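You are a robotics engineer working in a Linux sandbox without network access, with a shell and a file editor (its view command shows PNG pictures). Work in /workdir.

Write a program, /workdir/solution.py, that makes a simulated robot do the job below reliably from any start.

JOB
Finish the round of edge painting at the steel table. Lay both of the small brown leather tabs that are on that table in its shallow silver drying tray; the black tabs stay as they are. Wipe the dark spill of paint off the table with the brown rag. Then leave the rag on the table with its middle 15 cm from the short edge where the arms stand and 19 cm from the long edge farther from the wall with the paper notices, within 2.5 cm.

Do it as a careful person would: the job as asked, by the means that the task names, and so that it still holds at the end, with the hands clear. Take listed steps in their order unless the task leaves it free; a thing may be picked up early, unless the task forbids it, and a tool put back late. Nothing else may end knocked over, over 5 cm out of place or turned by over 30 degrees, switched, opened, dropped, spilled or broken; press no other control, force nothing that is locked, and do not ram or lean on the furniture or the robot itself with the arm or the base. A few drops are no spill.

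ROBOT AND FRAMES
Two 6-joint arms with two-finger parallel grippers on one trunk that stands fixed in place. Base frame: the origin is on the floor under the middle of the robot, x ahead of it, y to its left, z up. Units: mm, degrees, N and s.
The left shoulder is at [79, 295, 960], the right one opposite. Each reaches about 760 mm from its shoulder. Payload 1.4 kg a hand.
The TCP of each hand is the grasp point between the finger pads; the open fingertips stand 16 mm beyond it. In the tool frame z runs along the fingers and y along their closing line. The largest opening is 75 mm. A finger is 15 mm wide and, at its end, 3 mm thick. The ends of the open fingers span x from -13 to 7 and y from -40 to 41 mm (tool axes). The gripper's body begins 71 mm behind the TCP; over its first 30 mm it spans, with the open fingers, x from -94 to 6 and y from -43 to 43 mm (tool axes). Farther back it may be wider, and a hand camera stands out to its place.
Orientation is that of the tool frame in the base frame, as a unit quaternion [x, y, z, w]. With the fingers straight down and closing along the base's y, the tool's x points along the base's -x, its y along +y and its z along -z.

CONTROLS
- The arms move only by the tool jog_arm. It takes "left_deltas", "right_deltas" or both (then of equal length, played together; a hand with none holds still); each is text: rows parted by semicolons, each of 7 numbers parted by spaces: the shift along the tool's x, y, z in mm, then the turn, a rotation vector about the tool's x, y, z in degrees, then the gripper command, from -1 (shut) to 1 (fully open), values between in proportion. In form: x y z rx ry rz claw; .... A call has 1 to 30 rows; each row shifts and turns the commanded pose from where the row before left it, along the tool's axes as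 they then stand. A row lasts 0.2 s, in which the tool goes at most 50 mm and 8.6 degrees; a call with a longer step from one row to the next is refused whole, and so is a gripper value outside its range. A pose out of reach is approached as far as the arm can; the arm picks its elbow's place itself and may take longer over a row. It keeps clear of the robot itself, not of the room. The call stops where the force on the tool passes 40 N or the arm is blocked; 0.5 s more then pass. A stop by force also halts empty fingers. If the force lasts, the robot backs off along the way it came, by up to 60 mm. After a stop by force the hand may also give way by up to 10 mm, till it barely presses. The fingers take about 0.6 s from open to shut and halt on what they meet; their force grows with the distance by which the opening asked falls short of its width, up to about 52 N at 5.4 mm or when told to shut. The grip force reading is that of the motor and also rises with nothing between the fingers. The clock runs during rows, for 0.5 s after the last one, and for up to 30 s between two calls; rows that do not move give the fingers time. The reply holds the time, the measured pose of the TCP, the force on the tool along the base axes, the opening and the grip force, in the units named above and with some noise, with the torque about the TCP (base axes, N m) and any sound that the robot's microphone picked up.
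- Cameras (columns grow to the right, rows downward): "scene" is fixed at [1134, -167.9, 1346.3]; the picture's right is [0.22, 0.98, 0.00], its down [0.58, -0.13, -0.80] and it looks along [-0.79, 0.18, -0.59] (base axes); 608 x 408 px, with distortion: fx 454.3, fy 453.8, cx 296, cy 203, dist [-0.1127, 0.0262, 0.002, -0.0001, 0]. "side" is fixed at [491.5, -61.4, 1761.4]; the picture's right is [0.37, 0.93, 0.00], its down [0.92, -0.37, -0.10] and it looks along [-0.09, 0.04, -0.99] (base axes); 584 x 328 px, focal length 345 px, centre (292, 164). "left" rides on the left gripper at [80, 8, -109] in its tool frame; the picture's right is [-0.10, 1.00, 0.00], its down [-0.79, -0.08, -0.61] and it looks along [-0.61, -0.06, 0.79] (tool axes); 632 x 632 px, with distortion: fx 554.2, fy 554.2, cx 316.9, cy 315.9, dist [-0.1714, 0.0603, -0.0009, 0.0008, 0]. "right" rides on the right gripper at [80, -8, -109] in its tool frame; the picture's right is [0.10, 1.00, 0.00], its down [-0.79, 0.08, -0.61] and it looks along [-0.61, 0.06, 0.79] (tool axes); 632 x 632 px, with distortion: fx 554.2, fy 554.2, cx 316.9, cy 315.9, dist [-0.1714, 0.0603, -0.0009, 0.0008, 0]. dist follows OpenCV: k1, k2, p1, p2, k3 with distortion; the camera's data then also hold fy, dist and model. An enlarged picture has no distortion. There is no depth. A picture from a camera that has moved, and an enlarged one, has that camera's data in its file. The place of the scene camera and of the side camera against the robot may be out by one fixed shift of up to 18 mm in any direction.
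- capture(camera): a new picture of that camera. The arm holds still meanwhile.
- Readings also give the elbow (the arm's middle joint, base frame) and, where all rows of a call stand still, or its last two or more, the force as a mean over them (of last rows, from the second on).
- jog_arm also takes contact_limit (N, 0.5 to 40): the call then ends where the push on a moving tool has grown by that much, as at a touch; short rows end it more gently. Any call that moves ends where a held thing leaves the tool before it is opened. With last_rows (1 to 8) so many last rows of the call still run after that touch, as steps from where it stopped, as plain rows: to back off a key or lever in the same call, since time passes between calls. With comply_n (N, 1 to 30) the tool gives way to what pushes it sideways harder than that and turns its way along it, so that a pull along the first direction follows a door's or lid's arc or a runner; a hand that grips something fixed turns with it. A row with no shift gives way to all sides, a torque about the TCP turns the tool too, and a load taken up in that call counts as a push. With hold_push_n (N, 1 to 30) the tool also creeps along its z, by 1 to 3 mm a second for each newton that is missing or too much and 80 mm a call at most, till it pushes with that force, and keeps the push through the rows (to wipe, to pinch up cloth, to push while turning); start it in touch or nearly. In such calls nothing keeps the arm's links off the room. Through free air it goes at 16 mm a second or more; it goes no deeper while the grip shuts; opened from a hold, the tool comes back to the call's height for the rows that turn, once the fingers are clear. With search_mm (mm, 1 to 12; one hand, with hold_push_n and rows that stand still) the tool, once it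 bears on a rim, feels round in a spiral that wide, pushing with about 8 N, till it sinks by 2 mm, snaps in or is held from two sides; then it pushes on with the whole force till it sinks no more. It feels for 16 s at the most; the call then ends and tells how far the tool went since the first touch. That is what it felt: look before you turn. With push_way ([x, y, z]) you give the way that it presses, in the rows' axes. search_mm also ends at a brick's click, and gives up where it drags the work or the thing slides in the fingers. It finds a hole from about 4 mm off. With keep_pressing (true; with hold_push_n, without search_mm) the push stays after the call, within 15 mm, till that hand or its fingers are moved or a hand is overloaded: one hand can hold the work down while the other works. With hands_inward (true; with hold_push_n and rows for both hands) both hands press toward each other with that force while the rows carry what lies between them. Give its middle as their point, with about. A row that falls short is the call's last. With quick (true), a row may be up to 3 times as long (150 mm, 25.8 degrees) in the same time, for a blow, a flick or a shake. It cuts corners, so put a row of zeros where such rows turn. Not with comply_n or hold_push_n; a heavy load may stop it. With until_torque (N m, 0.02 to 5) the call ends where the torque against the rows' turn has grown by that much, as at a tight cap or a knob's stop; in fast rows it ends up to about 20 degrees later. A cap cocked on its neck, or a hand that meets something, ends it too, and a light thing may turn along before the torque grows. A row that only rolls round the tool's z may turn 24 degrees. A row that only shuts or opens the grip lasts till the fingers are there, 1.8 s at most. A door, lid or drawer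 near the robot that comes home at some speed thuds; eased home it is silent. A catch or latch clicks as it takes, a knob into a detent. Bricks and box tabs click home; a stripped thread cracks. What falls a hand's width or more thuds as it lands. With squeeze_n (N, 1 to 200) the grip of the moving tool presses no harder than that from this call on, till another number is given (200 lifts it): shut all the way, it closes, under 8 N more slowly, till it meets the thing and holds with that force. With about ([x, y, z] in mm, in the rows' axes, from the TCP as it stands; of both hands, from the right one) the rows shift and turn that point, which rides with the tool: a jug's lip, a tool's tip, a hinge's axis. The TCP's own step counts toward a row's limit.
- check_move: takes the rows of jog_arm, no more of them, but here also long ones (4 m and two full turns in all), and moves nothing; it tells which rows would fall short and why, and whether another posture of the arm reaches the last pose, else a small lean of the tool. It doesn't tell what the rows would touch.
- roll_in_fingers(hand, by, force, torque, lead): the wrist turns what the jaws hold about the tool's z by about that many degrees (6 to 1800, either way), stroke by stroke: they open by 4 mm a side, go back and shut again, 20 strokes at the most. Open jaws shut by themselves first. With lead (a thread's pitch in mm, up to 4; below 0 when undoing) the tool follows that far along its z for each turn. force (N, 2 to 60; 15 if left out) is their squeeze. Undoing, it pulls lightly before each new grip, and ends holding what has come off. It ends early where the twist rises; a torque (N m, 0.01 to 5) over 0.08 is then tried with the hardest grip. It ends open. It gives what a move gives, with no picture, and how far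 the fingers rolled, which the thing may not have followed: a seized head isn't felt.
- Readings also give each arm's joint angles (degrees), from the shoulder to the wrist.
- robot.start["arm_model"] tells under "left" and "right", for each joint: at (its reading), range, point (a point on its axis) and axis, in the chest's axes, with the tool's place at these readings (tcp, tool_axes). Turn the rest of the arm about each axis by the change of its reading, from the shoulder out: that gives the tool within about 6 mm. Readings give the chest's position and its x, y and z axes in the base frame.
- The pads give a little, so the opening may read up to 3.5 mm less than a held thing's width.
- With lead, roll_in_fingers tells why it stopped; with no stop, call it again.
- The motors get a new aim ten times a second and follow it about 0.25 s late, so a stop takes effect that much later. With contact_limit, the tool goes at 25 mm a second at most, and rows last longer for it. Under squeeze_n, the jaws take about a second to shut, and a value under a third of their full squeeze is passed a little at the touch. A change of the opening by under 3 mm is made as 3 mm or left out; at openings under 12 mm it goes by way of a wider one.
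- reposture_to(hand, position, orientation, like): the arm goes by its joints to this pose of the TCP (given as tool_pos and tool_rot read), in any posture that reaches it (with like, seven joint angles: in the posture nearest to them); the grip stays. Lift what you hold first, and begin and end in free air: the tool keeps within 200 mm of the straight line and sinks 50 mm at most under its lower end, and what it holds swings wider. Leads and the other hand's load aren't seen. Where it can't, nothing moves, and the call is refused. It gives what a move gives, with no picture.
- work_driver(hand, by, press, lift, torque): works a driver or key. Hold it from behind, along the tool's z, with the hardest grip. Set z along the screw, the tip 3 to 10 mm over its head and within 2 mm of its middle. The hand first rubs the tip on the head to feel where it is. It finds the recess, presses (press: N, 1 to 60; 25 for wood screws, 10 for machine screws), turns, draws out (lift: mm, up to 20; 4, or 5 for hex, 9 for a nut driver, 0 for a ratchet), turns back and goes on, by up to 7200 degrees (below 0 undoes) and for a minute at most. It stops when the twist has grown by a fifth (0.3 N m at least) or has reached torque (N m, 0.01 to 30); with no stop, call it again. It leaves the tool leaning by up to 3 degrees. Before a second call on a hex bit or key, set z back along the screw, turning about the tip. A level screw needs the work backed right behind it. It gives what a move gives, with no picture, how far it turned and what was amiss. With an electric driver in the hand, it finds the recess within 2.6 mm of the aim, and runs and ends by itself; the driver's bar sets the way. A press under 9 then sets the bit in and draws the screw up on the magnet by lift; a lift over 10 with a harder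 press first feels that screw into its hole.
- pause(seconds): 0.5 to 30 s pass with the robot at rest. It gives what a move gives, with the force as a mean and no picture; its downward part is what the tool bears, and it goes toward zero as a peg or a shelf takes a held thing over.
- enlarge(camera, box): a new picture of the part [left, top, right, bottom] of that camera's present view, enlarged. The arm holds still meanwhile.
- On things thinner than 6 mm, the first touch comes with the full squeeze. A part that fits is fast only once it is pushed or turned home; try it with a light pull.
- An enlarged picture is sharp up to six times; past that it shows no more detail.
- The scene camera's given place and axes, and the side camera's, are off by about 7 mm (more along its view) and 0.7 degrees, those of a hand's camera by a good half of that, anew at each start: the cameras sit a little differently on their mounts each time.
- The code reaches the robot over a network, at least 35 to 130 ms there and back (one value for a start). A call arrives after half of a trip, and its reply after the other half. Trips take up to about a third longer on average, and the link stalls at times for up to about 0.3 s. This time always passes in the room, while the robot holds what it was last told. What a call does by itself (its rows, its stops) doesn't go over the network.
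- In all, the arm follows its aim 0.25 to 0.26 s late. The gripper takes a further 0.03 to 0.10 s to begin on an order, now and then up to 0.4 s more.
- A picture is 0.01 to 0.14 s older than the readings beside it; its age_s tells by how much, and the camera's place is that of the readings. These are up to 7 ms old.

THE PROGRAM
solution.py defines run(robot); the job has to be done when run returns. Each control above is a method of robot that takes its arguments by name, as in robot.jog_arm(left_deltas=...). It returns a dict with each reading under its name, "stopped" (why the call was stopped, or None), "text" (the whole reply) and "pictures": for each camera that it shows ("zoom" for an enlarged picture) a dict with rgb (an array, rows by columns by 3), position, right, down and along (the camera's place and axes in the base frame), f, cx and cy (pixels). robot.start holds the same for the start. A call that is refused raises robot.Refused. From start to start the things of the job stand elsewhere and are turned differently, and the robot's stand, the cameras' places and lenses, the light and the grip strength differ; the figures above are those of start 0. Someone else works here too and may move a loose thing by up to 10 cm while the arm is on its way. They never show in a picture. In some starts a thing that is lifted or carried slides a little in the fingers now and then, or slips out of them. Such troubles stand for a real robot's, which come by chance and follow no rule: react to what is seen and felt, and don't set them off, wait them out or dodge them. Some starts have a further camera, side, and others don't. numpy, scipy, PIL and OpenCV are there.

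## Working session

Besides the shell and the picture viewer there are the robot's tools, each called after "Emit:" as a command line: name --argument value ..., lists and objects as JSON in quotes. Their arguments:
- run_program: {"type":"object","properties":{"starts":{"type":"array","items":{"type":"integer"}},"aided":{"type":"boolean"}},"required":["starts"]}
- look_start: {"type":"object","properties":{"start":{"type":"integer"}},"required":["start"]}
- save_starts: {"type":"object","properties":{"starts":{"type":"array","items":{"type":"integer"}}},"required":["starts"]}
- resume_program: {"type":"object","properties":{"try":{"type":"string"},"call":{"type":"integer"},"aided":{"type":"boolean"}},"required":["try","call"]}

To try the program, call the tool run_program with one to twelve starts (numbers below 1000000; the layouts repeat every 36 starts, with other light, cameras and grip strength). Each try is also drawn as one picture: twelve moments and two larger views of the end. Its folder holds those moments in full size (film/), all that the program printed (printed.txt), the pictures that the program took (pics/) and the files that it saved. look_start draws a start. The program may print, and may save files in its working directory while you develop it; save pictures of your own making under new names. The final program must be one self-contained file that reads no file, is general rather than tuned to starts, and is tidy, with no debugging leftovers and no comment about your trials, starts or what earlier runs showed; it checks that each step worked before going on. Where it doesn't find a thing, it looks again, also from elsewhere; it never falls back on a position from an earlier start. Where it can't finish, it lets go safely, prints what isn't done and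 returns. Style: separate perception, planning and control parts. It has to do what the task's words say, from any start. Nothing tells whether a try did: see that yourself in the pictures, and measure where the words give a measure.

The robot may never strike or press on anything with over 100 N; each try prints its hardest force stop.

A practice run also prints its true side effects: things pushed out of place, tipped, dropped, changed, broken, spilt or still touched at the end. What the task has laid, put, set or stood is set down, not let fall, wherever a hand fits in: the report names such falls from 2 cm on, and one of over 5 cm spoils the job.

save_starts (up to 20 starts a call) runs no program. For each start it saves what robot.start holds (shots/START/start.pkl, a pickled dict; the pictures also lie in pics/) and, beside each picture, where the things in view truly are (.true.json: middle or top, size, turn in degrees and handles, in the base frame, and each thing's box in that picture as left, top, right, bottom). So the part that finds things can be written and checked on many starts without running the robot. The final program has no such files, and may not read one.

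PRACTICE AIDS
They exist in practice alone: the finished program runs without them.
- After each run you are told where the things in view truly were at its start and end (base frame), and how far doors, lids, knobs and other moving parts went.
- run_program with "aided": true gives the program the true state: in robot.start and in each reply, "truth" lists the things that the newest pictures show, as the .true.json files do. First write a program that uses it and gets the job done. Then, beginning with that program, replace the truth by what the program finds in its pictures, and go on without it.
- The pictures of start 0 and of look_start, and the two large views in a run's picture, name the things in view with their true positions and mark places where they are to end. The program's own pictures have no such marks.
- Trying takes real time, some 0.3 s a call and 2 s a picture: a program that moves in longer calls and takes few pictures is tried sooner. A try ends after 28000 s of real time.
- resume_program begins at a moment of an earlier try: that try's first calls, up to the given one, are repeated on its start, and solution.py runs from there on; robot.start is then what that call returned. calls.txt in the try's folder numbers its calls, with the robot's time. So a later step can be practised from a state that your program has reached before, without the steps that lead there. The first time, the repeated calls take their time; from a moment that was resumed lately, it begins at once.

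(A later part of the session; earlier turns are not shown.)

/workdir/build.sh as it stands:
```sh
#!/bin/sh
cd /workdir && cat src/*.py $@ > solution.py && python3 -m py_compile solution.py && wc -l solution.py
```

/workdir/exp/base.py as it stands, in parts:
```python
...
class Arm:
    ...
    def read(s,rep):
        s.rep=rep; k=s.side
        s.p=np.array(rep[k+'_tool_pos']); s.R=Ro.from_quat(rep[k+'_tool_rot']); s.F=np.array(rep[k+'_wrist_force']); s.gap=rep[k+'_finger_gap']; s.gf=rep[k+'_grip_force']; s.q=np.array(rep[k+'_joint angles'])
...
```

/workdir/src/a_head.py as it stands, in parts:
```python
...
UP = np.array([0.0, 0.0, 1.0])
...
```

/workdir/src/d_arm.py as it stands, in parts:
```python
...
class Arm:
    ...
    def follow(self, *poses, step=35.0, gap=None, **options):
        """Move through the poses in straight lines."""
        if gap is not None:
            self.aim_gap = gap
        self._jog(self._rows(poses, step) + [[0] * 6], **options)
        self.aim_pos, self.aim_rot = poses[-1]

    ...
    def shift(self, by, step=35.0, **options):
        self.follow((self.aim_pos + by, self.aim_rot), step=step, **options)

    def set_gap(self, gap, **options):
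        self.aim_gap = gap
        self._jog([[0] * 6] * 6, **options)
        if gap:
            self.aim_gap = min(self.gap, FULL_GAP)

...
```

```bash
cd /workdir; cat src/c_plan.py src/d_arm.py
```

```text
# ------------------------------------------------------------------ planning

FINGERS_DOWN = Rotation.from_quat([0, 1, 0, 0])
LEANS = (0, 6, 12, 18, 24, 30, 36)


def hand_rot(yaw, lean=0.0, toward=None):
    """Fingers down and turned by yaw; their tips swung out by lean, toward that bearing or else straight ahead."""
    return turn(heading((yaw if toward is None else toward) + 90), -lean) * turn(UP, yaw) * FINGERS_DOWN


def poses_on(spot, tool_point, yaw, toward=None, leans=LEANS):
    """Poses that put a point of the tool frame on a spot, the most upright first."""
    rots = [hand_rot(yaw, lean, toward) for lean in leans]
    return [(spot - rot.apply(tool_point), rot) for rot in rots]


def in_sight_at(distance):
    """The point of the tool frame that the hand's camera sees at that distance, well clear of the fingers."""
    return HAND_CAMERA + distance * np.array([-0.36, 0.0, 0.93])


def search_spots(near, shoulder):
    """Spots for a hand to look at: the likeliest, then all of its side of the work area, outward from there."""
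    grid = [WORK_AREA + [x, y, 0] for x in (-140, 0, 140) for y in range(-420, 421, 140)]
    grid = [spot for spot in grid if apart(spot, shoulder) < 720]
    return [np.array([near[0], near[1], TABLE_Z])] + sorted(grid, key=lambda spot: apart(spot, near))


def pinch_axes(tab, yaw):
    """Axes for a hand that is turned by yaw against a tab: y along the closing line, z as upright as that allows."""
    y = tab.axes.apply(heading(yaw + 90))
    x = heading(bearing(y) - 90)
    return Rotation.from_matrix(np.array([x, y, np.cross(x, y)]).T)


def box_room(box, pose, gap, sight=False):
    """How far the paint box is from the hand at a pose, and, with sight, from its camera's view of the fingertips."""
    pos, rot = pose
    bodies = hand_bodies(gap) + [HAND_CAMERA + [[x, y, z] for x in (-20, 20) for y in (-30, 30) for z in (-20, 20)]]
    if sight:
        bodies.append(np.array([HAND_CAMERA, FINGERTIP + [10, -8, 0], FINGERTIP + [10, 8, 0]]))
    shares = np.linspace(0, 1, 9)[:, None, None, None]
    points = pos + rot.apply(np.vstack([(shares * body + (1 - shares) * body[:, None]).reshape(-1, 3) for body in bodies]))
    low = points[points[:, 2] < TABLE_Z + BOX_HEIGHT + 8]
    return box.distance(low).min() if box is not None and len(low) else np.inf


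@dataclass
class Pinch:
    """A way to take a tab at its middle."""
    yaw: float          # of the hand against the tab
    spot: np.ndarray    # of the middle between the fingertips, in the tab's axes
    gap: float
    width: float        # of the tab between the fingers
    merit: float
    lean: float = 0.0

    def way_down(self, tab):
        return pinch_axes(tab, self.yaw).apply(-UP)

    def slant(self, tab):
        """The angle between the ends of the fingers and the tab's face."""
        x, _, z = pinch_axes(tab, self.yaw).inv().apply(tab.normal)
        return self.lean + np.degrees(np.arctan2(x, z))

    def pose(self, tab, height):
        """The tool's pose with the fingertips this high over the tab's face. Aslant, their lower corners take it."""
        rot = pinch_axes(tab, self.yaw) * hand_rot(0, self.lean)
        corner = FINGERTIP + [np.clip(self.slant(tab) / 4, -8, 3), 0, 0]
        return tab.to_base(self.spot) - height * self.way_down(tab) - rot.apply(corner), rot

    def is_over(self, tab, pos):
        along, across, _ = pinch_axes(tab, self.yaw).inv().apply(pos - self.pose(tab, 0)[0])
        return abs(along) < 1.8 and abs(across) < 1.1


def finger_room(clearance, start, out, along):
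    """The best distance of one open finger from the tab's side, and the margin that it has there."""
    best = (-np.inf, 0.0)
    for distance in np.arange(2.0, 4.1, 0.5):
        swept = np.array([start + out * d + along * s
                          for d in np.arange(1.0, distance + 3.6, 0.5) for s in np.linspace(-5.5, 5.5, 12)])
        best = max(best, (min(distance, 3.0, clearance.least(swept)) - 0.05 * abs(distance - 3.0), distance))
    return best


def plan_pinch(tab, yaw, clearance):
    """The upright pinch with the most room for the fingers, with the hand turned by yaw against the tab."""
    by_sides = yaw % 180 == 0
    width = TAB_SIZE[1] if by_sides else TAB_SIZE[0]
    along, out = heading(yaw)[:2], heading(yaw + 90)[:2]
    (room_a, a), (room_b, b) = (finger_room(clearance, way * width / 2, way, along) for way in (out, -out))
    return Pinch(yaw, out * (a - b) / 2, width + a + b, width, min(room_a, room_b) - (0 if by_sides else 1.5))


def plan_pinches(tab, clearance, box, arm_bearing, failed):
    """Ways to take the tab that keep off the paint box, the best first; those like the failed ones come later."""
    pinches = []
    for yaw in (0, 90, 180, 270):
        closing = tab.axes.apply(heading(yaw + 90))
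        twist = abs((bearing(closing) - 90 - arm_bearing + 180) % 360 - 180)
        roll = np.degrees(np.arcsin(abs(closing[2])))
        if twist > 116 or roll > 35:
            continue
        upright = plan_pinch(tab, yaw, clearance)
        for lean in range(-18, 31, 6):
            pinch = replace(upright, lean=lean)
            pos, rot = pinch.pose(tab, -3)
            room = box_room(box, (pos, rot), pinch.gap, sight=True)
            likeness = sum(max(1 - (rot.inv() * other).magnitude(), 0) for other in failed)
            pinch.merit -= 0.001 * (3 * twist + 4 * roll ** 2 + lean ** 2 + 2 * min(abs(pinch.slant(tab)), 30) ** 2)
            pinch.merit -= 0.3 * max(8 - room, 0) + 2.5 * likeness
            if room > 0:
                pinches.append(pinch)
    return sorted(pinches, key=lambda pinch: -pinch.merit)


def free_spots_in(tray, laid, shoulder):
    """Spots on the tray's floor, away from the tabs that lie there: one on its middle line, then a nearer one."""
    def best(offsets):
        spots = [tray.to_base([x, y, 2 - TRAY_SIZE[2]]) for x, y in offsets]
        return max(spots, key=lambda spot: min([60] + [apart(spot, tray.to_base(tab)) for tab in laid])
                   - 0.2 * apart(spot, shoulder))

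    return [best((x, 0) for x in range(-35, 36, 10)), best((x, y) for x in (-50, -10) for y in (-25, 25))]


def carry_path(start, end, box, haste):
    """Poses from one to the other at the same height: straight, but round the paint box. With haste, turning early."""
    (pos, rot), (end_pos, end_rot) = start, end
    swing = (rot.inv() * end_rot).as_rotvec(degrees=True)
    tip, end_tip = pos + rot.apply(FINGERTIP), end_pos + end_rot.apply(FINGERTIP)
    count = int(apart(tip, end_tip) / 30) + 1
    path = []
    for share in np.arange(1, count) / count:
        place = (1 - share) * tip * [1, 1, 0] + share * end_tip * [1, 1, 0] + end_tip * UP
        while box is not None and box.distance(place) < 55:
            place += 2 * heading(bearing(place - box.middle))
        turned = rot * turn(swing, min(haste * share, 1))
        path.append((place - turned.apply(FINGERTIP), turned))
    return path + [end]


def wipe_strokes(spill):
    """Places for the rag's middle: to and fro over the spill, in lanes side by side, to end beyond it."""
    lanes = (0, 0, -14, -14, 14, 14) * 2
    return [spill.middle + [lane, 60 * (-1) ** k, 0] for k, lane in enumerate(lanes)] + [spill.middle + [0, 115, 0]]


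def shift_to_place(measures):
    """The shift that brings the rag to its place, from several cameras' measures, the surest first; or None."""
    shift = np.zeros(3)
    for way, wanted in RAG_PLACE.items():
        distances = np.array([measure[way] for measure in measures if way in measure])
        if not len(distances):
            return None
        agree = np.abs(distances - distances[:, None]) < 25
        shift += heading(way) * (distances[agree[agree.sum(axis=1).argmax()]].mean() - wanted)
    return shift


# ------------------------------------------------------------------- control

class Camera:
    """A fixed camera. Its offset is a correction of its given place."""

    def __init__(self, robot, name):
        self.robot, self.name = robot, name
        self.offset = np.zeros(3)

    def _view(self, picture, cast=None):
        return View(picture, self.offset, cast)

    def look(self):
        return self._view(self.robot.capture(camera=self.name)["pictures"][self.name])

    def look_closer(self, view, point, radius):
        reply = self.robot.enlarge(camera=self.name, box=view.box_round(point, radius))
        return self._view(reply["pictures"]["zoom"], view.cast)


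class HandCamera(Camera):
    """A camera that rides on a hand. Its offset is in the tool's axes."""

    def __init__(self, arm):
        super().__init__(arm.robot, arm.side)
        self.arm = arm
        self.calibrated = False

    def _view(self, picture, cast=None):
        arm = self.arm
        righted = {axis: arm.hidden_tilt.apply(picture[axis]) for axis in ("right", "down", "along")}
        righted["position"] = arm.pos + arm.hidden_tilt.apply(picture["position"] - arm.pos)
        bodies = [arm.pos + arm.rot.apply(body) for body in hand_bodies(arm.gap)]
        return View({**picture, **righted}, arm.rot.apply(self.offset), cast, bodies)

    def calibrate(self):
        """Find the offset from the fingertips, where they stand out from what is behind them."""
        if not self.calibrated:
            offset = measure_camera_offset(self.look(), self.arm.pos, self.arm.rot, self.arm.gap)
            if offset is not None:
                self.offset, self.calibrated = offset, True


class Arm:
    """One arm with its hand and camera. Keeps track of the commanded pose (the aim) beside the measured one."""

    def __init__(self, robot, side):
        self.robot, self.side = robot, side
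        self.shoulder = np.array(robot.start["arm_model"][side]["point"][0]) + robot.start["chest position"]
        self.hidden_tilt = Rotation.identity()      # turns the hand as it is read into the hand as it is
        self.levelled = False
        self._read(robot.start)
        self.aim_pos, self.aim_rot, self.aim_gap = self.pos, self.rot, FULL_GAP
        self.pushing = False
        self.camera = HandCamera(self)

    def _read(self, reply):
        self.pos = np.array(reply[f"{self.side}_tool_pos"], float)
        self.rot = self.hidden_tilt * Rotation.from_quat(reply[f"{self.side}_tool_rot"])
        self.gap = reply[f"{self.side}_finger_gap"]
        self.joints = list(reply[f"{self.side}_joint angles"])

    @property
    def tip(self):
        return self.pos + self.rot.apply(FINGERTIP)

    @property
    def holding(self):
        return self.aim_gap == 0 and self.gap > 1.0

    def bearing_to(self, place):
        return bearing(place - self.shoulder)

    def level_by(self, normal):
        """Learn the hand's hidden tilt from the normal that its camera tells for a level thing."""
        self.hidden_tilt, self.levelled = Rotation.align_vectors([UP], [normal])[0], True
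        self.rot, self.aim_rot = self.hidden_tilt * self.rot, self.hidden_tilt * self.aim_rot

    def _rows(self, poses, step, swing_step=8.0):
        """Rows that lead the aim straight through the poses."""
        rows, (pos, rot) = [], (self.aim_pos, self.aim_rot)
        for next_pos, next_rot in poses:
            shift, swing = next_pos - pos, (rot.inv() * next_rot).as_rotvec(degrees=True)
            count = int(max(np.linalg.norm(shift) / step, np.linalg.norm(swing) / swing_step)) + 1
            as_read = [self.hidden_tilt.inv() * rot * turn(swing, k / count) for k in range(count)]
            rows += [[*axes.inv().apply(shift / count), *(swing / count)] for axes in as_read]
            pos, rot = next_pos, next_rot
        return rows

    def _deltas(self, rows):
        claw = 2 * self.aim_gap / FULL_GAP - 1
        return {f"{self.side}_deltas": "; ".join(" ".join(f"{v:.3f}" for v in (*row, claw)) for row in rows)}

    def _jog(self, rows, **options):
        for first in range(0, len(rows), 30):
            reply = self.robot.jog_arm(**self._deltas(rows[first:first + 30]), **options)
            self._read(reply)
            if reply["stopped"]:
                self.aim_pos, self.aim_rot = self.pos, self.rot
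                raise Trouble(f"the {self.side} arm was {reply['stopped']}")

    def can_follow(self, *poses):
        """Whether the arm reaches the poses, with some reach to spare."""
        farther = [(pos + 12 * heading(self.bearing_to(pos)), rot) for pos, rot in poses]
        return "every row is in reach" in self.robot.check_move(**self._deltas(self._rows(farther, 120, 30)))["text"]

    def follow(self, *poses, step=35.0, gap=None, **options):
        """Move through the poses in straight lines."""
        if gap is not None:
            self.aim_gap = gap
        self._jog(self._rows(poses, step) + [[0] * 6], **options)
        self.aim_pos, self.aim_rot = poses[-1]

    def carry(self, *poses, **options):
        """Move a held thing through the poses; tell whether that went without a stop."""
        try:
            self.follow(*poses, **options)
        except Trouble:
            self.hold()
            return False
        return True

    def shift(self, by, step=35.0, **options):
        self.follow((self.aim_pos + by, self.aim_rot), step=step, **options)

    def set_gap(self, gap, **options):
        self.aim_gap = gap
        self._jog([[0] * 6] * 6, **options)
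        if gap:
            self.aim_gap = min(self.gap, FULL_GAP)

    def grip(self, force):
        """Shut the fingers with that force, and again where that was cut short because a thing shifted in them."""
        try:
            self.set_gap(0, squeeze_n=force)
        except Trouble:
            self.set_gap(0, squeeze_n=force)

    def hold(self):
        """Grip firmly, but a thin thing just so that it still shows in the gap; tell whether a thing is held."""
        if self.gap > 5:
            self.grip(FULL_SQUEEZE)
        if self.gap <= 5:
            self.grip(8)
        return self.holding

    def rise(self):
        """Go up clear of the things on the table, drawing in a little, as the reach shrinks with height."""
        if self.aim_pos[2] < TABLE_Z + 50:
            self.shift(UP * (TABLE_Z + 55 - self.aim_pos[2]), step=12.0)
        if self.aim_pos[2] < CLEAR_Z:
            self.shift((UP - 0.25 * heading(self.bearing_to(self.pos))) * (CLEAR_Z + 5 - self.aim_pos[2]))

    def travel(self, choices, gap=FULL_GAP):
        """Go, over the things on the table, to the first of these poses that is in reach; tell whether one was."""
        self.rise()
        for pos, rot in choices:
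            route = [(pos + UP * max(CLEAR_Z - pos[2], 0), rot), (pos, rot)]
            if self.can_follow(*route):
                self.follow(*route, gap=gap)
                return True
        return False

    def point_camera(self, spot, distance, yaw=None, gap=FULL_GAP):
        """Bring the hand's camera to that distance from a spot; tell whether it got there."""
        toward = self.bearing_to(spot)
        return self.travel(poses_on(spot, in_sight_at(distance), toward if yaw is None else yaw, toward), gap)

    def park(self):
        """Go up and aside, out of the other arm's and the cameras' way."""
        self.rise()
        place = self.shoulder + [190, 120 * np.sign(self.shoulder[1]), 50]
        self.follow((place, hand_rot(0)), gap=FULL_GAP)

    def sink_to(self, pos, way=-UP, step=3.0, press=8.0, within=np.inf):
        """Go down a line to a place in small steps, each of which steers back onto the line.

        Tells whether something held the hand up, so that it fell behind its aim by a further `press`.
        """
        free = (self.aim_pos - self.pos) @ way
        for _ in range(int((pos - self.pos) @ way / step) + 14):
            ahead = (pos - self.pos) @ way
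            aside = pos - self.pos - ahead * way
            if ahead < 0.5 and np.linalg.norm(aside) < within:
                break
            self.shift(0.8 * aside + way * np.clip(ahead + 0.5, 0.3, step), step=3.5)
            if (self.aim_pos - self.pos) @ way > free + press:
                return True
        return False

    def touch_down(self):
        if not self.sink_to(self.pos + UP * (TABLE_Z - 12 - self.tip[2]), step=5.0):
            raise Trouble(f"the {self.side} hand felt nothing under it")

    def push_down(self, force):
        """Begin to bear on what the fingers touch; the robot then sets the height of the aim by itself."""
        self.pushing = True
        self.set_gap(self.aim_gap, hold_push_n=force)

    def let_go(self):
        """Open the hand, setting down first what it holds, and rise."""
        if self.pushing:
            self.shift(8 * UP, step=2.0)
            self.set_gap(60)
            self.shift(70 * UP, step=12.0)
            self.aim_pos, self.pushing = self.pos, False
            as_read = (self.hidden_tilt.inv() * self.aim_rot).as_quat()
            self._read(self.robot.reposture_to(hand=self.side, position=self.pos.tolist(),
                                               orientation=as_read.tolist(), like=self.joints))
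        elif self.aim_gap == 0:
            self.set_down()
        self.rise()

    def set_down(self):
        """Lower what the fingers hold, easing the grip before it touches, and open them."""
        for _ in range(3):
            try:
                if not self.hold():
                    return
                self.shift(-UP * (self.aim_pos[2] - self.pos[2] + 12), step=4.0)
                touching = self.sink_to(self.pos + UP * (TABLE_Z + 15 - self.tip[2]), step=4.0)
                self.grip(2)
                if not touching:
                    self.sink_to(self.pos + UP * (TABLE_Z - 6 - self.tip[2]), step=2.5, press=6.0)
                if self.gap <= 5:       # held on edge: lean it, so that it comes to lie flat
                    self.follow((self.aim_pos + 8 * UP, self.aim_rot * turn([1, 0, 0], 15)))
                break
            except Trouble:
                continue
        self.set_gap(max(self.gap, 15) + 10)
```

```bash
cd /workdir; cat src/e_job.py; cat exp/dev.py
```

```text
def look_around(arm, near, fixed_cameras=()):
    """Ever new views of the table: (camera, view, where to search it, how far round there)."""
    for camera in fixed_cameras:
        yield camera, camera.look(), WORK_AREA, WORK_RADIUS
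    for spot in search_spots(near, arm.shoulder):
        if arm.point_camera(spot, 330):
            yield arm.camera, arm.camera.look(), spot, 170.0


class TabWork:
    """Lays the brown tabs in the tray."""
    COUNT = 2
    CARRY_HEIGHT = 38.0     # of the fingertips over the table
    FIRST_SQUEEZE = 4.0     # N; a harder first touch may flick the tab away

    def __init__(self, arm, fixed_cameras):
        self.arm, self.fixed_cameras = arm, fixed_cameras
        self.tray = self.box = None
        self.tray_checked = False
        self.likely_place = WORK_AREA - [140, 0, 0]
        self.pinches_tried = []     # (the tab's place, the hand's orientation)

    def run(self):
        vain_searches = 0
        for _ in range(14):
            try:
                laid = self.tabs_in_tray()
                if len(laid) >= self.COUNT:
                    return
                self.calibrate_camera()
                view, tab = self.find_loose_tab()
                self.survey()
                self.pick_up(view, tab)
                self.lay_in_tray(laid)
            except Trouble as trouble:
                print(f"Tabs: {trouble}.")
                self.arm.let_go()
                vain_searches += isinstance(trouble, NotFound)
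                if vain_searches == 3:
                    break
        raise Trouble("not both brown tabs are in the tray")

    def tabs_in_tray(self):
        """Find the tray anew, and the brown tabs in it, in its own axes."""
        near = WORK_AREA if self.tray is None else self.tray.middle
        for camera, view, spot, reach in look_around(self.arm, near, self.fixed_cameras):
            self.box = find_box(view) or self.box
            tray = find_tray(view, spot, reach)
            if tray is not None:
                self.tray = tray
                patches = brown_patches(camera.look_closer(view, tray.middle, 115))
                return [tray.to_own(patch.middle) for patch in patches if lies_in(tray, patch.middle)]
        raise NotFound("the tray was not found")

    def calibrate_camera(self):
        """Set the hand's camera by the fingertips, over the tray, against whose plain floor they stand out."""
        arm = self.arm
        toward = arm.bearing_to(self.tray.middle)
        for back, gap in ((45, 45), (60, 35), (30, 55)):
            poses = poses_on(self.tray.middle - back * heading(toward) + 50 * UP, FINGERTIP, toward, leans=LEANS[3:])
            if not arm.camera.calibrated and arm.travel(poses, gap):
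                arm.camera.calibrate()

    def survey(self):
        """Look from above at the tray, to set the fixed cameras by it, and at the paint box, to keep off it."""
        arm = self.arm
        if not self.tray_checked and arm.point_camera(self.tray.middle - [25, 0, 0], 300):
            tray = find_tray(arm.camera.look(), self.tray.middle, 45)
            if tray is not None:
                self.tray, self.tray_checked = tray, True
                arm.point_camera(self.likely_place, 330)
                for camera in self.fixed_cameras:
                    seen = find_tray(camera.look(), tray.middle, 45)
                    if seen is not None:
                        camera.offset += tray.middle - seen.middle
        if self.box is not None and arm.point_camera(self.box.middle + BOX_HEIGHT * UP, 300):
            self.box = find_box(arm.camera.look()) or self.box

    def see_tab(self, guess, reach, same_slope=False):
        """The hand's view, and the tab within reach of the guess, or None."""
        camera = self.arm.camera
        view = camera.look()
        patch = nearest_patch(view, guess.middle, reach)
        if patch is None:
            return view, None
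        return view, fit_tab(camera.look_closer(view, patch.middle, 24), Flat(patch.middle, guess.axes), same_slope)

    def see_again(self, tab, same_slope):
        view, seen = self.see_tab(tab, 15, same_slope)
        if seen is None:
            raise Trouble("the tab is not to be seen where it was")
        return view, seen

    def find_loose_tab(self):
        """A brown tab outside the tray, with a near view of it."""
        for _, view, spot, _ in look_around(self.arm, self.likely_place):
            patches = [patch for patch in brown_patches(view) if not lies_in(self.tray, patch.middle)]
            for patch in sorted(patches, key=lambda patch: apart(patch.middle, spot)):
                for swing in (0, 45, -45):
                    if self.arm.point_camera(patch.middle, 225, self.arm.bearing_to(patch.middle) + swing):
                        near_view, tab = self.see_tab(patch, 45)
                        if tab is not None and not self.arm.levelled and tab.normal[2] > np.cos(np.radians(9)):
                            self.arm.level_by(tab.normal)
                            near_view, tab = self.see_tab(tab, 25)
                        if tab is not None and not lies_in(self.tray, tab.middle):
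                            self.likely_place = tab.middle
                            return near_view, tab
        raise NotFound("no further brown tab was found")

    def choose_pinch(self, view, tab):
        arm = self.arm
        failed = [rot for place, rot in self.pinches_tried if apart(place, tab.middle) < 10]
        for pinch in plan_pinches(tab, Clearance(view, tab), self.box, arm.bearing_to(tab.middle), failed):
            if arm.can_follow(*(pinch.pose(tab, height) for height in (85, 45, 0))):
                self.pinches_tried.append((tab.middle, pinch.pose(tab, 0)[1]))
                return pinch
        raise Trouble("a brown tab lies where the hand does not get at it")

    def reach_round(self, tab, pinch):
        """Steer the open fingers down on both sides of the tab by sight, till they touch what it lies on."""
        arm = self.arm
        arm.follow(pinch.pose(tab, 85), pinch.pose(tab, 45), gap=pinch.width + 15)
        view, tab = self.see_again(tab, same_slope=False)
        pinch = replace(plan_pinch(tab, pinch.yaw, Clearance(view, tab)), lean=pinch.lean)
        down = pinch.way_down(tab)
        arm.set_gap(pinch.gap)
        arm.follow(pinch.pose(tab, 28), step=6.0)
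        for height in (11, 8, 6, 5):
            if arm.sink_to(pinch.pose(tab, height)[0], down, step=4.0, press=12.0, within=0.7):
                raise Trouble("something is in the way over the tab")
            _, tab = self.see_again(tab, same_slope=True)
            if pinch.is_over(tab, arm.pos):
                break
        else:
            raise Trouble("the fingers did not get over the tab")
        arm.sink_to(pinch.pose(tab, -4.5)[0], down, step=1.5, press=6.5)
        if (arm.pos - pinch.pose(tab, 0)[0]) @ down < 1.0:
            raise Trouble("the fingers did not get down beside the tab")
        return down

    def pick_up(self, view, tab):
        arm = self.arm
        pinch = self.choose_pinch(view, tab)
        down = self.reach_round(tab, pinch)
        arm.grip(self.FIRST_SQUEEZE)
        on_edge = 1.0 < arm.gap < 2.5
        if not on_edge and abs(arm.gap - pinch.width + 0.8) > 1.6:
            if arm.holding:
                arm.set_gap(arm.gap + 4)
            raise Trouble("the fingers missed the tab")
        if arm.hold():
            arm.carry((arm.pos - down * (TABLE_Z + self.CARRY_HEIGHT + 6 - arm.tip[2]), arm.aim_rot), step=8.0)
        if not arm.holding or not is_brown_at(arm.camera.look(), arm.pos + arm.rot.apply(FINGERTIP - 2 * UP)):
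            raise Trouble("the tab did not come up with the hand")

    def lay_in_tray(self, laid):
        """Carry the tab over the tray, see that the tray is still there, and set the tab down."""
        arm = self.arm
        for _ in range(5):
            tray = self.tray
            arrived = self.carry_over(free_spots_in(tray, laid, arm.shoulder))
            self.likely_place = arm.tip
            if not arm.holding:
                raise Trouble("the tab slipped out of the fingers")
            found = (find_tray(camera.look(), tray.middle, 130) for camera in self.fixed_cameras)
            self.tray = next(filter(None, found), tray)
            if arrived and apart(self.tray.middle, tray.middle) < 15:
                break
        arm.let_go()

    def carry_over(self, spots):
        """Carry the tab, low, to over the first of the spots that is in reach; tell whether it got there."""
        arm = self.arm
        for spot in spots:
            for pos, rot in poses_on(spot, FINGERTIP, arm.bearing_to(spot)):
                if box_room(self.box, (pos, rot), arm.gap + 20) < 8:
                    continue
                end = pos + UP * (TABLE_Z + self.CARRY_HEIGHT - spot[2]), rot
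                for haste in (2, 8, 1):
                    path = carry_path((arm.aim_pos, arm.aim_rot), end, self.box, haste)
                    if arm.can_follow(*path):
                        return arm.carry(*path)
        raise Trouble("the tray is out of reach")


class RagWork:
    """Wipes up the spill, and leaves the rag at its place."""
    PUSH = 8.0      # N
    TRAIL = 6.0     # how far the dragged rag stays behind the aim

    def __init__(self, arm, fixed_cameras):
        self.arm, self.fixed_cameras = arm, fixed_cameras
        self.rag_middle = WORK_AREA

    def find_rag(self):
        for _, view, spot, reach in look_around(self.arm, self.rag_middle, self.fixed_cameras):
            rag = find_rag(view, spot, reach)
            if rag is not None:
                self.rag_middle = rag.middle
                return
        raise Trouble("the rag was not found")

    def find_spill(self):
        """The spill, made out from two places; or None."""
        arm = self.arm
        beside_rag = self.rag_middle + 100 * heading(bearing(arm.shoulder * [0, 1, 0]))
        for _, view, spot, reach in look_around(arm, beside_rag):
            arm.camera.calibrate()
            hint = find_spill(view, spot, reach)
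            if hint is not None and hint.evidence > 0.6 and arm.point_camera(hint.middle, 280, yaw=0):
                spill = find_spill(arm.camera.look(), hint.middle, 40)
                if spill is not None and spill.evidence > 0.88:
                    return spill
        return None

    def take_rag(self):
        """Pinch the rag at its middle, and bear on it."""
        arm = self.arm
        for _ in range(3):
            expected = self.rag_middle
            if not arm.point_camera(expected - [15, 0, 0], 350, yaw=0):
                raise Trouble("the rag is out of reach")
            rag = find_rag(arm.camera.look(), expected, 150)
            if rag is None:
                self.find_rag()
                continue
            self.rag_middle = rag.middle
            if apart(rag.middle, expected) < 25:
                break
        else:
            raise Trouble("the rag is not to be seen where it was")
        if not arm.travel(poses_on(rag.middle + 45 * UP, FINGERTIP, 0, arm.bearing_to(rag.middle), LEANS[:4]), 60):
            raise Trouble("the rag is out of reach")
        rag = find_rag(arm.camera.look(), self.rag_middle, 100)
        if rag is None or rag.depth_at(arm.tip) < 15:
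            raise Trouble("the rag is no longer under the hand")
        arm.shift(-20 * UP, step=6.0)
        arm.touch_down()
        arm.push_down(self.PUSH)
        arm.set_gap(0, hold_push_n=self.PUSH, squeeze_n=FULL_SQUEEZE)
        arm.set_gap(0, hold_push_n=self.PUSH)
        if not arm.holding:
            raise Trouble("the fingers got no hold of the rag")

    def drag_to(self, place):
        """Slide the rag over the table, bearing on it, till its middle is at that place."""
        arm = self.arm
        by = (place - self.rag_middle) * [1, 1, 0]
        if not arm.can_follow((arm.aim_pos + by, arm.aim_rot)):
            raise Trouble("the rag's way leads out of reach")
        self.rag_middle = self.rag_middle + by
        arm.shift(by, step=15.0, hold_push_n=self.PUSH)
        if not arm.holding:
            raise Trouble("the rag slipped out of the fingers")

    def is_clean(self, spill):
        """Look from both sides, since the lamps' glare on the steel may hide a stain."""
        stains = [stain_left(self.arm.camera.look(), spill) for side in (65, -65)
                  if self.arm.point_camera(spill.middle + [0, side, 0], 300, yaw=0)]
        return max((stain for stain in stains if stain is not None), default=1.0) < 0.016

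    def wipe(self):
        self.find_rag()
        spill = self.find_spill()
        if spill is None:
            raise Trouble("the spill was not found, so it is not wiped up")
        for _ in range(5):
            try:
                self.take_rag()
                for place in wipe_strokes(spill):
                    self.drag_to(place)
                self.arm.let_go()
                if self.is_clean(spill):
                    return
            except Trouble as trouble:
                print(f"Wiping: {trouble}.")
                self.arm.let_go()
        raise Trouble("the spill may not be wiped up fully")

    def measure_rag(self):
        """The shift that the rag still needs. The arm ends parked."""
        arm = self.arm
        measures = []
        for distance in (400, 460):
            if arm.point_camera(self.rag_middle + [-70, 35, 0], distance, yaw=0):
                measures = [rag_to_edges(arm.camera.look(), self.rag_middle)]
                if shift_to_place(measures) is not None:
                    break
        arm.park()
        measures += [rag_to_edges(camera.look(), self.rag_middle) for camera in self.fixed_cameras]
        shift = shift_to_place(measures)
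        if shift is None:
            self.find_rag()
            raise Trouble("the rag's distances from the table's edges could not be measured")
        return shift

    def leave_rag(self):
        for _ in range(7):
            try:
                shift = self.measure_rag()
                if np.linalg.norm(shift) < 11:
                    return
                self.take_rag()
                self.drag_to(self.rag_middle + shift + self.TRAIL * heading(bearing(shift)))
            except Trouble as trouble:
                print(f"Placing the rag: {trouble}.")
            self.arm.let_go()
        raise Trouble("the rag may not lie at its place")


def run(robot):
    left, right = Arm(robot, "left"), Arm(robot, "right")
    fixed_cameras = [Camera(robot, name) for name in ("scene", "side") if name in robot.start["pictures"]]
    tabs, rag = TabWork(right, fixed_cameras), RagWork(left, fixed_cameras)
    not_done = []
    for step in (left.park, tabs.run, right.park, rag.wipe, rag.leave_rag, left.park):
        try:
            step()
        except (Trouble, robot.Refused) as trouble:
            not_done.append(str(trouble))
    print("Not done: " + "; ".join(not_done) + "." if not_done else "Done.")


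# ---- development wrapper (not part of the final program)
import pickle as _pk, time as _time
np.set_printoptions(precision=1,suppress=True,linewidth=200)
_LOG=open('trace.txt','w'); _ST={'t':0,'n':0,'truth':[]}
def T(*a):
    print(f"[{_ST['n']:3d} {_ST['t']:6.1f}]",*a,file=_LOG,flush=True)
def tr(name): return [t for t in _ST['truth'] if t['name']==name]
class Spy:
    def __init__(s,r): s._r=r; s.start=r.start; s.Refused=r.Refused
    def __getattr__(s,k):
        f=getattr(s._r,k)
        def g(**kw):
            rep=f(**kw); _ST['n']+=1
            if 't' in rep: _ST['t']=rep['t']
            if rep.get('truth'): _ST['truth']=rep['truth']
            if k=='check_move' and 'every row is in reach' not in rep['text']: pass
            if rep.get('stopped'): T('   STOP',rep['stopped'][:70],rep['right_tool_pos'],[l for l in rep['text'].split(chr(10)) if 'sound' in l or 'hear' in l])
            elif k=='jog_arm' and ('thud' in rep['text'] or 'sound' in rep['text'] or 'short' in rep['text']): T('   NOTE',rep['text'][:600])
            return rep
        return g
def _fmt(x):
    if isinstance(x,Flat): n=x.normal; return f"Flat({x.middle} yaw {bearing(x.axes.apply([1,0,0])):.0f} tilt {np.degrees(n[:2])})"
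    if isinstance(x,Rag): return f"Rag({x.middle} {x.area:.0f} {x.whole})"
    if isinstance(x,Spill): return f"Spill({x.middle} ev {x.evidence:.2f})"
    if isinstance(x,Pinch): return f"Pinch(yaw {x.yaw} spot {x.spot} gap {x.gap} m {x.merit:.1f} lean {x.lean})"
    if isinstance(x,(list,tuple)): return '['+', '.join(_fmt(v) for v in x[:3])+']'
    if isinstance(x,float): return f"{x:.3f}"
    if isinstance(x,View): return 'view'
    return str(x)
def _wrap(name):
    f=globals()[name]
    def g(*a,**k):
        r=f(*a,**k); T(name,'->',_fmt(r)); return r
    globals()[name]=g
for _n in 'find_tray fit_tab find_rag find_spill stain_left rag_to_edges measure_camera_offset shift_to_place is_brown_at'.split(): _wrap(_n)
def _wrapm(cls,name,show):
    f=getattr(cls,name)
    def g(self,*a,**k):
        try: r=f(self,*a,**k)
        except Trouble as e: T(name,'TROUBLE',e); raise
        T(name,show(self,r,*a)); return r
    setattr(cls,name,g)
_st=lambda a:f"tip {a.tip} lag {a.pos-a.aim_pos} gap {a.gap} lean {np.degrees(np.arccos(-a.rot.apply(UP)[2])):.0f}"
for _n in 'sink_to set_gap let_go travel'.split(): _wrapm(Arm,_n,lambda s,r,*a:f"{r} {s.side} {_st(s)}")
_wrapm(Pinch,'is_over',lambda s,r,tab,pos:f"{r} {pinch_axes(tab,s.yaw).inv().apply(pos-s.pose(tab,0)[0])} {_fmt(s)}")
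_wrapm(TabWork,'tabs_in_tray',lambda s,r:f"{r} box {None if s.box is None else (s.box.middle,int(s.box.area))}")
_wrapm(TabWork,'survey',lambda s,r:f"{None if s.box is None else (s.box.middle,int(s.box.area))}")
_wrapm(TabWork,'choose_pinch',lambda s,r,*a:_fmt(r))
for _n in('reach_round','pick_up','carry_over'): _wrapm(TabWork,_n,lambda s,r,*a:_st(s.arm))
for _n in('take_rag','drag_to'): _wrapm(RagWork,_n,lambda s,r,*a:_st(s.arm)+f" rag {s.rag_middle}")
_run=run
def run(robot):
    _run(Spy(robot)); print('t',_ST['t'],'calls',_ST['n'])
```

```bash
cd /workdir; python3 - <<'E'
p='src/d_arm.py'
s=open(p).read()
old=s[s.index("                if self.gap <= 5:       # held on edge"):]
new='''                break
            except Trouble:
                continue
        on_edge = self.holding and self.gap <= 5
        self.set_gap(max(self.gap, 15) + 10)
        if on_edge:     # stroke it over with one finger, so that it lies flat
            self.follow((self.pos + 8 * UP, self.aim_rot), step=6.0)
            self.shift(self.aim_rot.apply([0, 26, 0]) * [1, 1, 0], step=6.0)
'''
s=s.replace(old,new)
open(p,'w').write(s)
E
tail -28 src/d_arm.py; ./build.sh exp/dev.py
```

```text
            self.shift(70 * UP, step=12.0)
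            self.aim_pos, self.pushing = self.pos, False
            as_read = (self.hidden_tilt.inv() * self.aim_rot).as_quat()
            self._read(self.robot.reposture_to(hand=self.side, position=self.pos.tolist(),
                                               orientation=as_read.tolist(), like=self.joints))
        elif self.aim_gap == 0:
            self.set_down()
        self.rise()

    def set_down(self):
        """Lower what the fingers hold, easing the grip before it touches, and open them."""
        for _ in range(3):
            try:
                if not self.hold():
                    return
                self.shift(-UP * (self.aim_pos[2] - self.pos[2] + 12), step=4.0)
                touching = self.sink_to(self.pos + UP * (TABLE_Z + 15 - self.tip[2]), step=4.0)
                self.grip(2)
                if not touching:
                    self.sink_to(self.pos + UP * (TABLE_Z - 6 - self.tip[2]), step=2.5, press=6.0)
                break
            except Trouble:
                continue
        on_edge = self.holding and self.gap <= 5
        self.set_gap(max(self.gap, 15) + 10)
        if on_edge:     # stroke it over with one finger, so that it lies flat
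            self.follow((self.pos + 8 * UP, self.aim_rot), step=6.0)
            self.shift(self.aim_rot.apply([0, 26, 0]) * [1, 1, 0], step=6.0)
1273 solution.py
```

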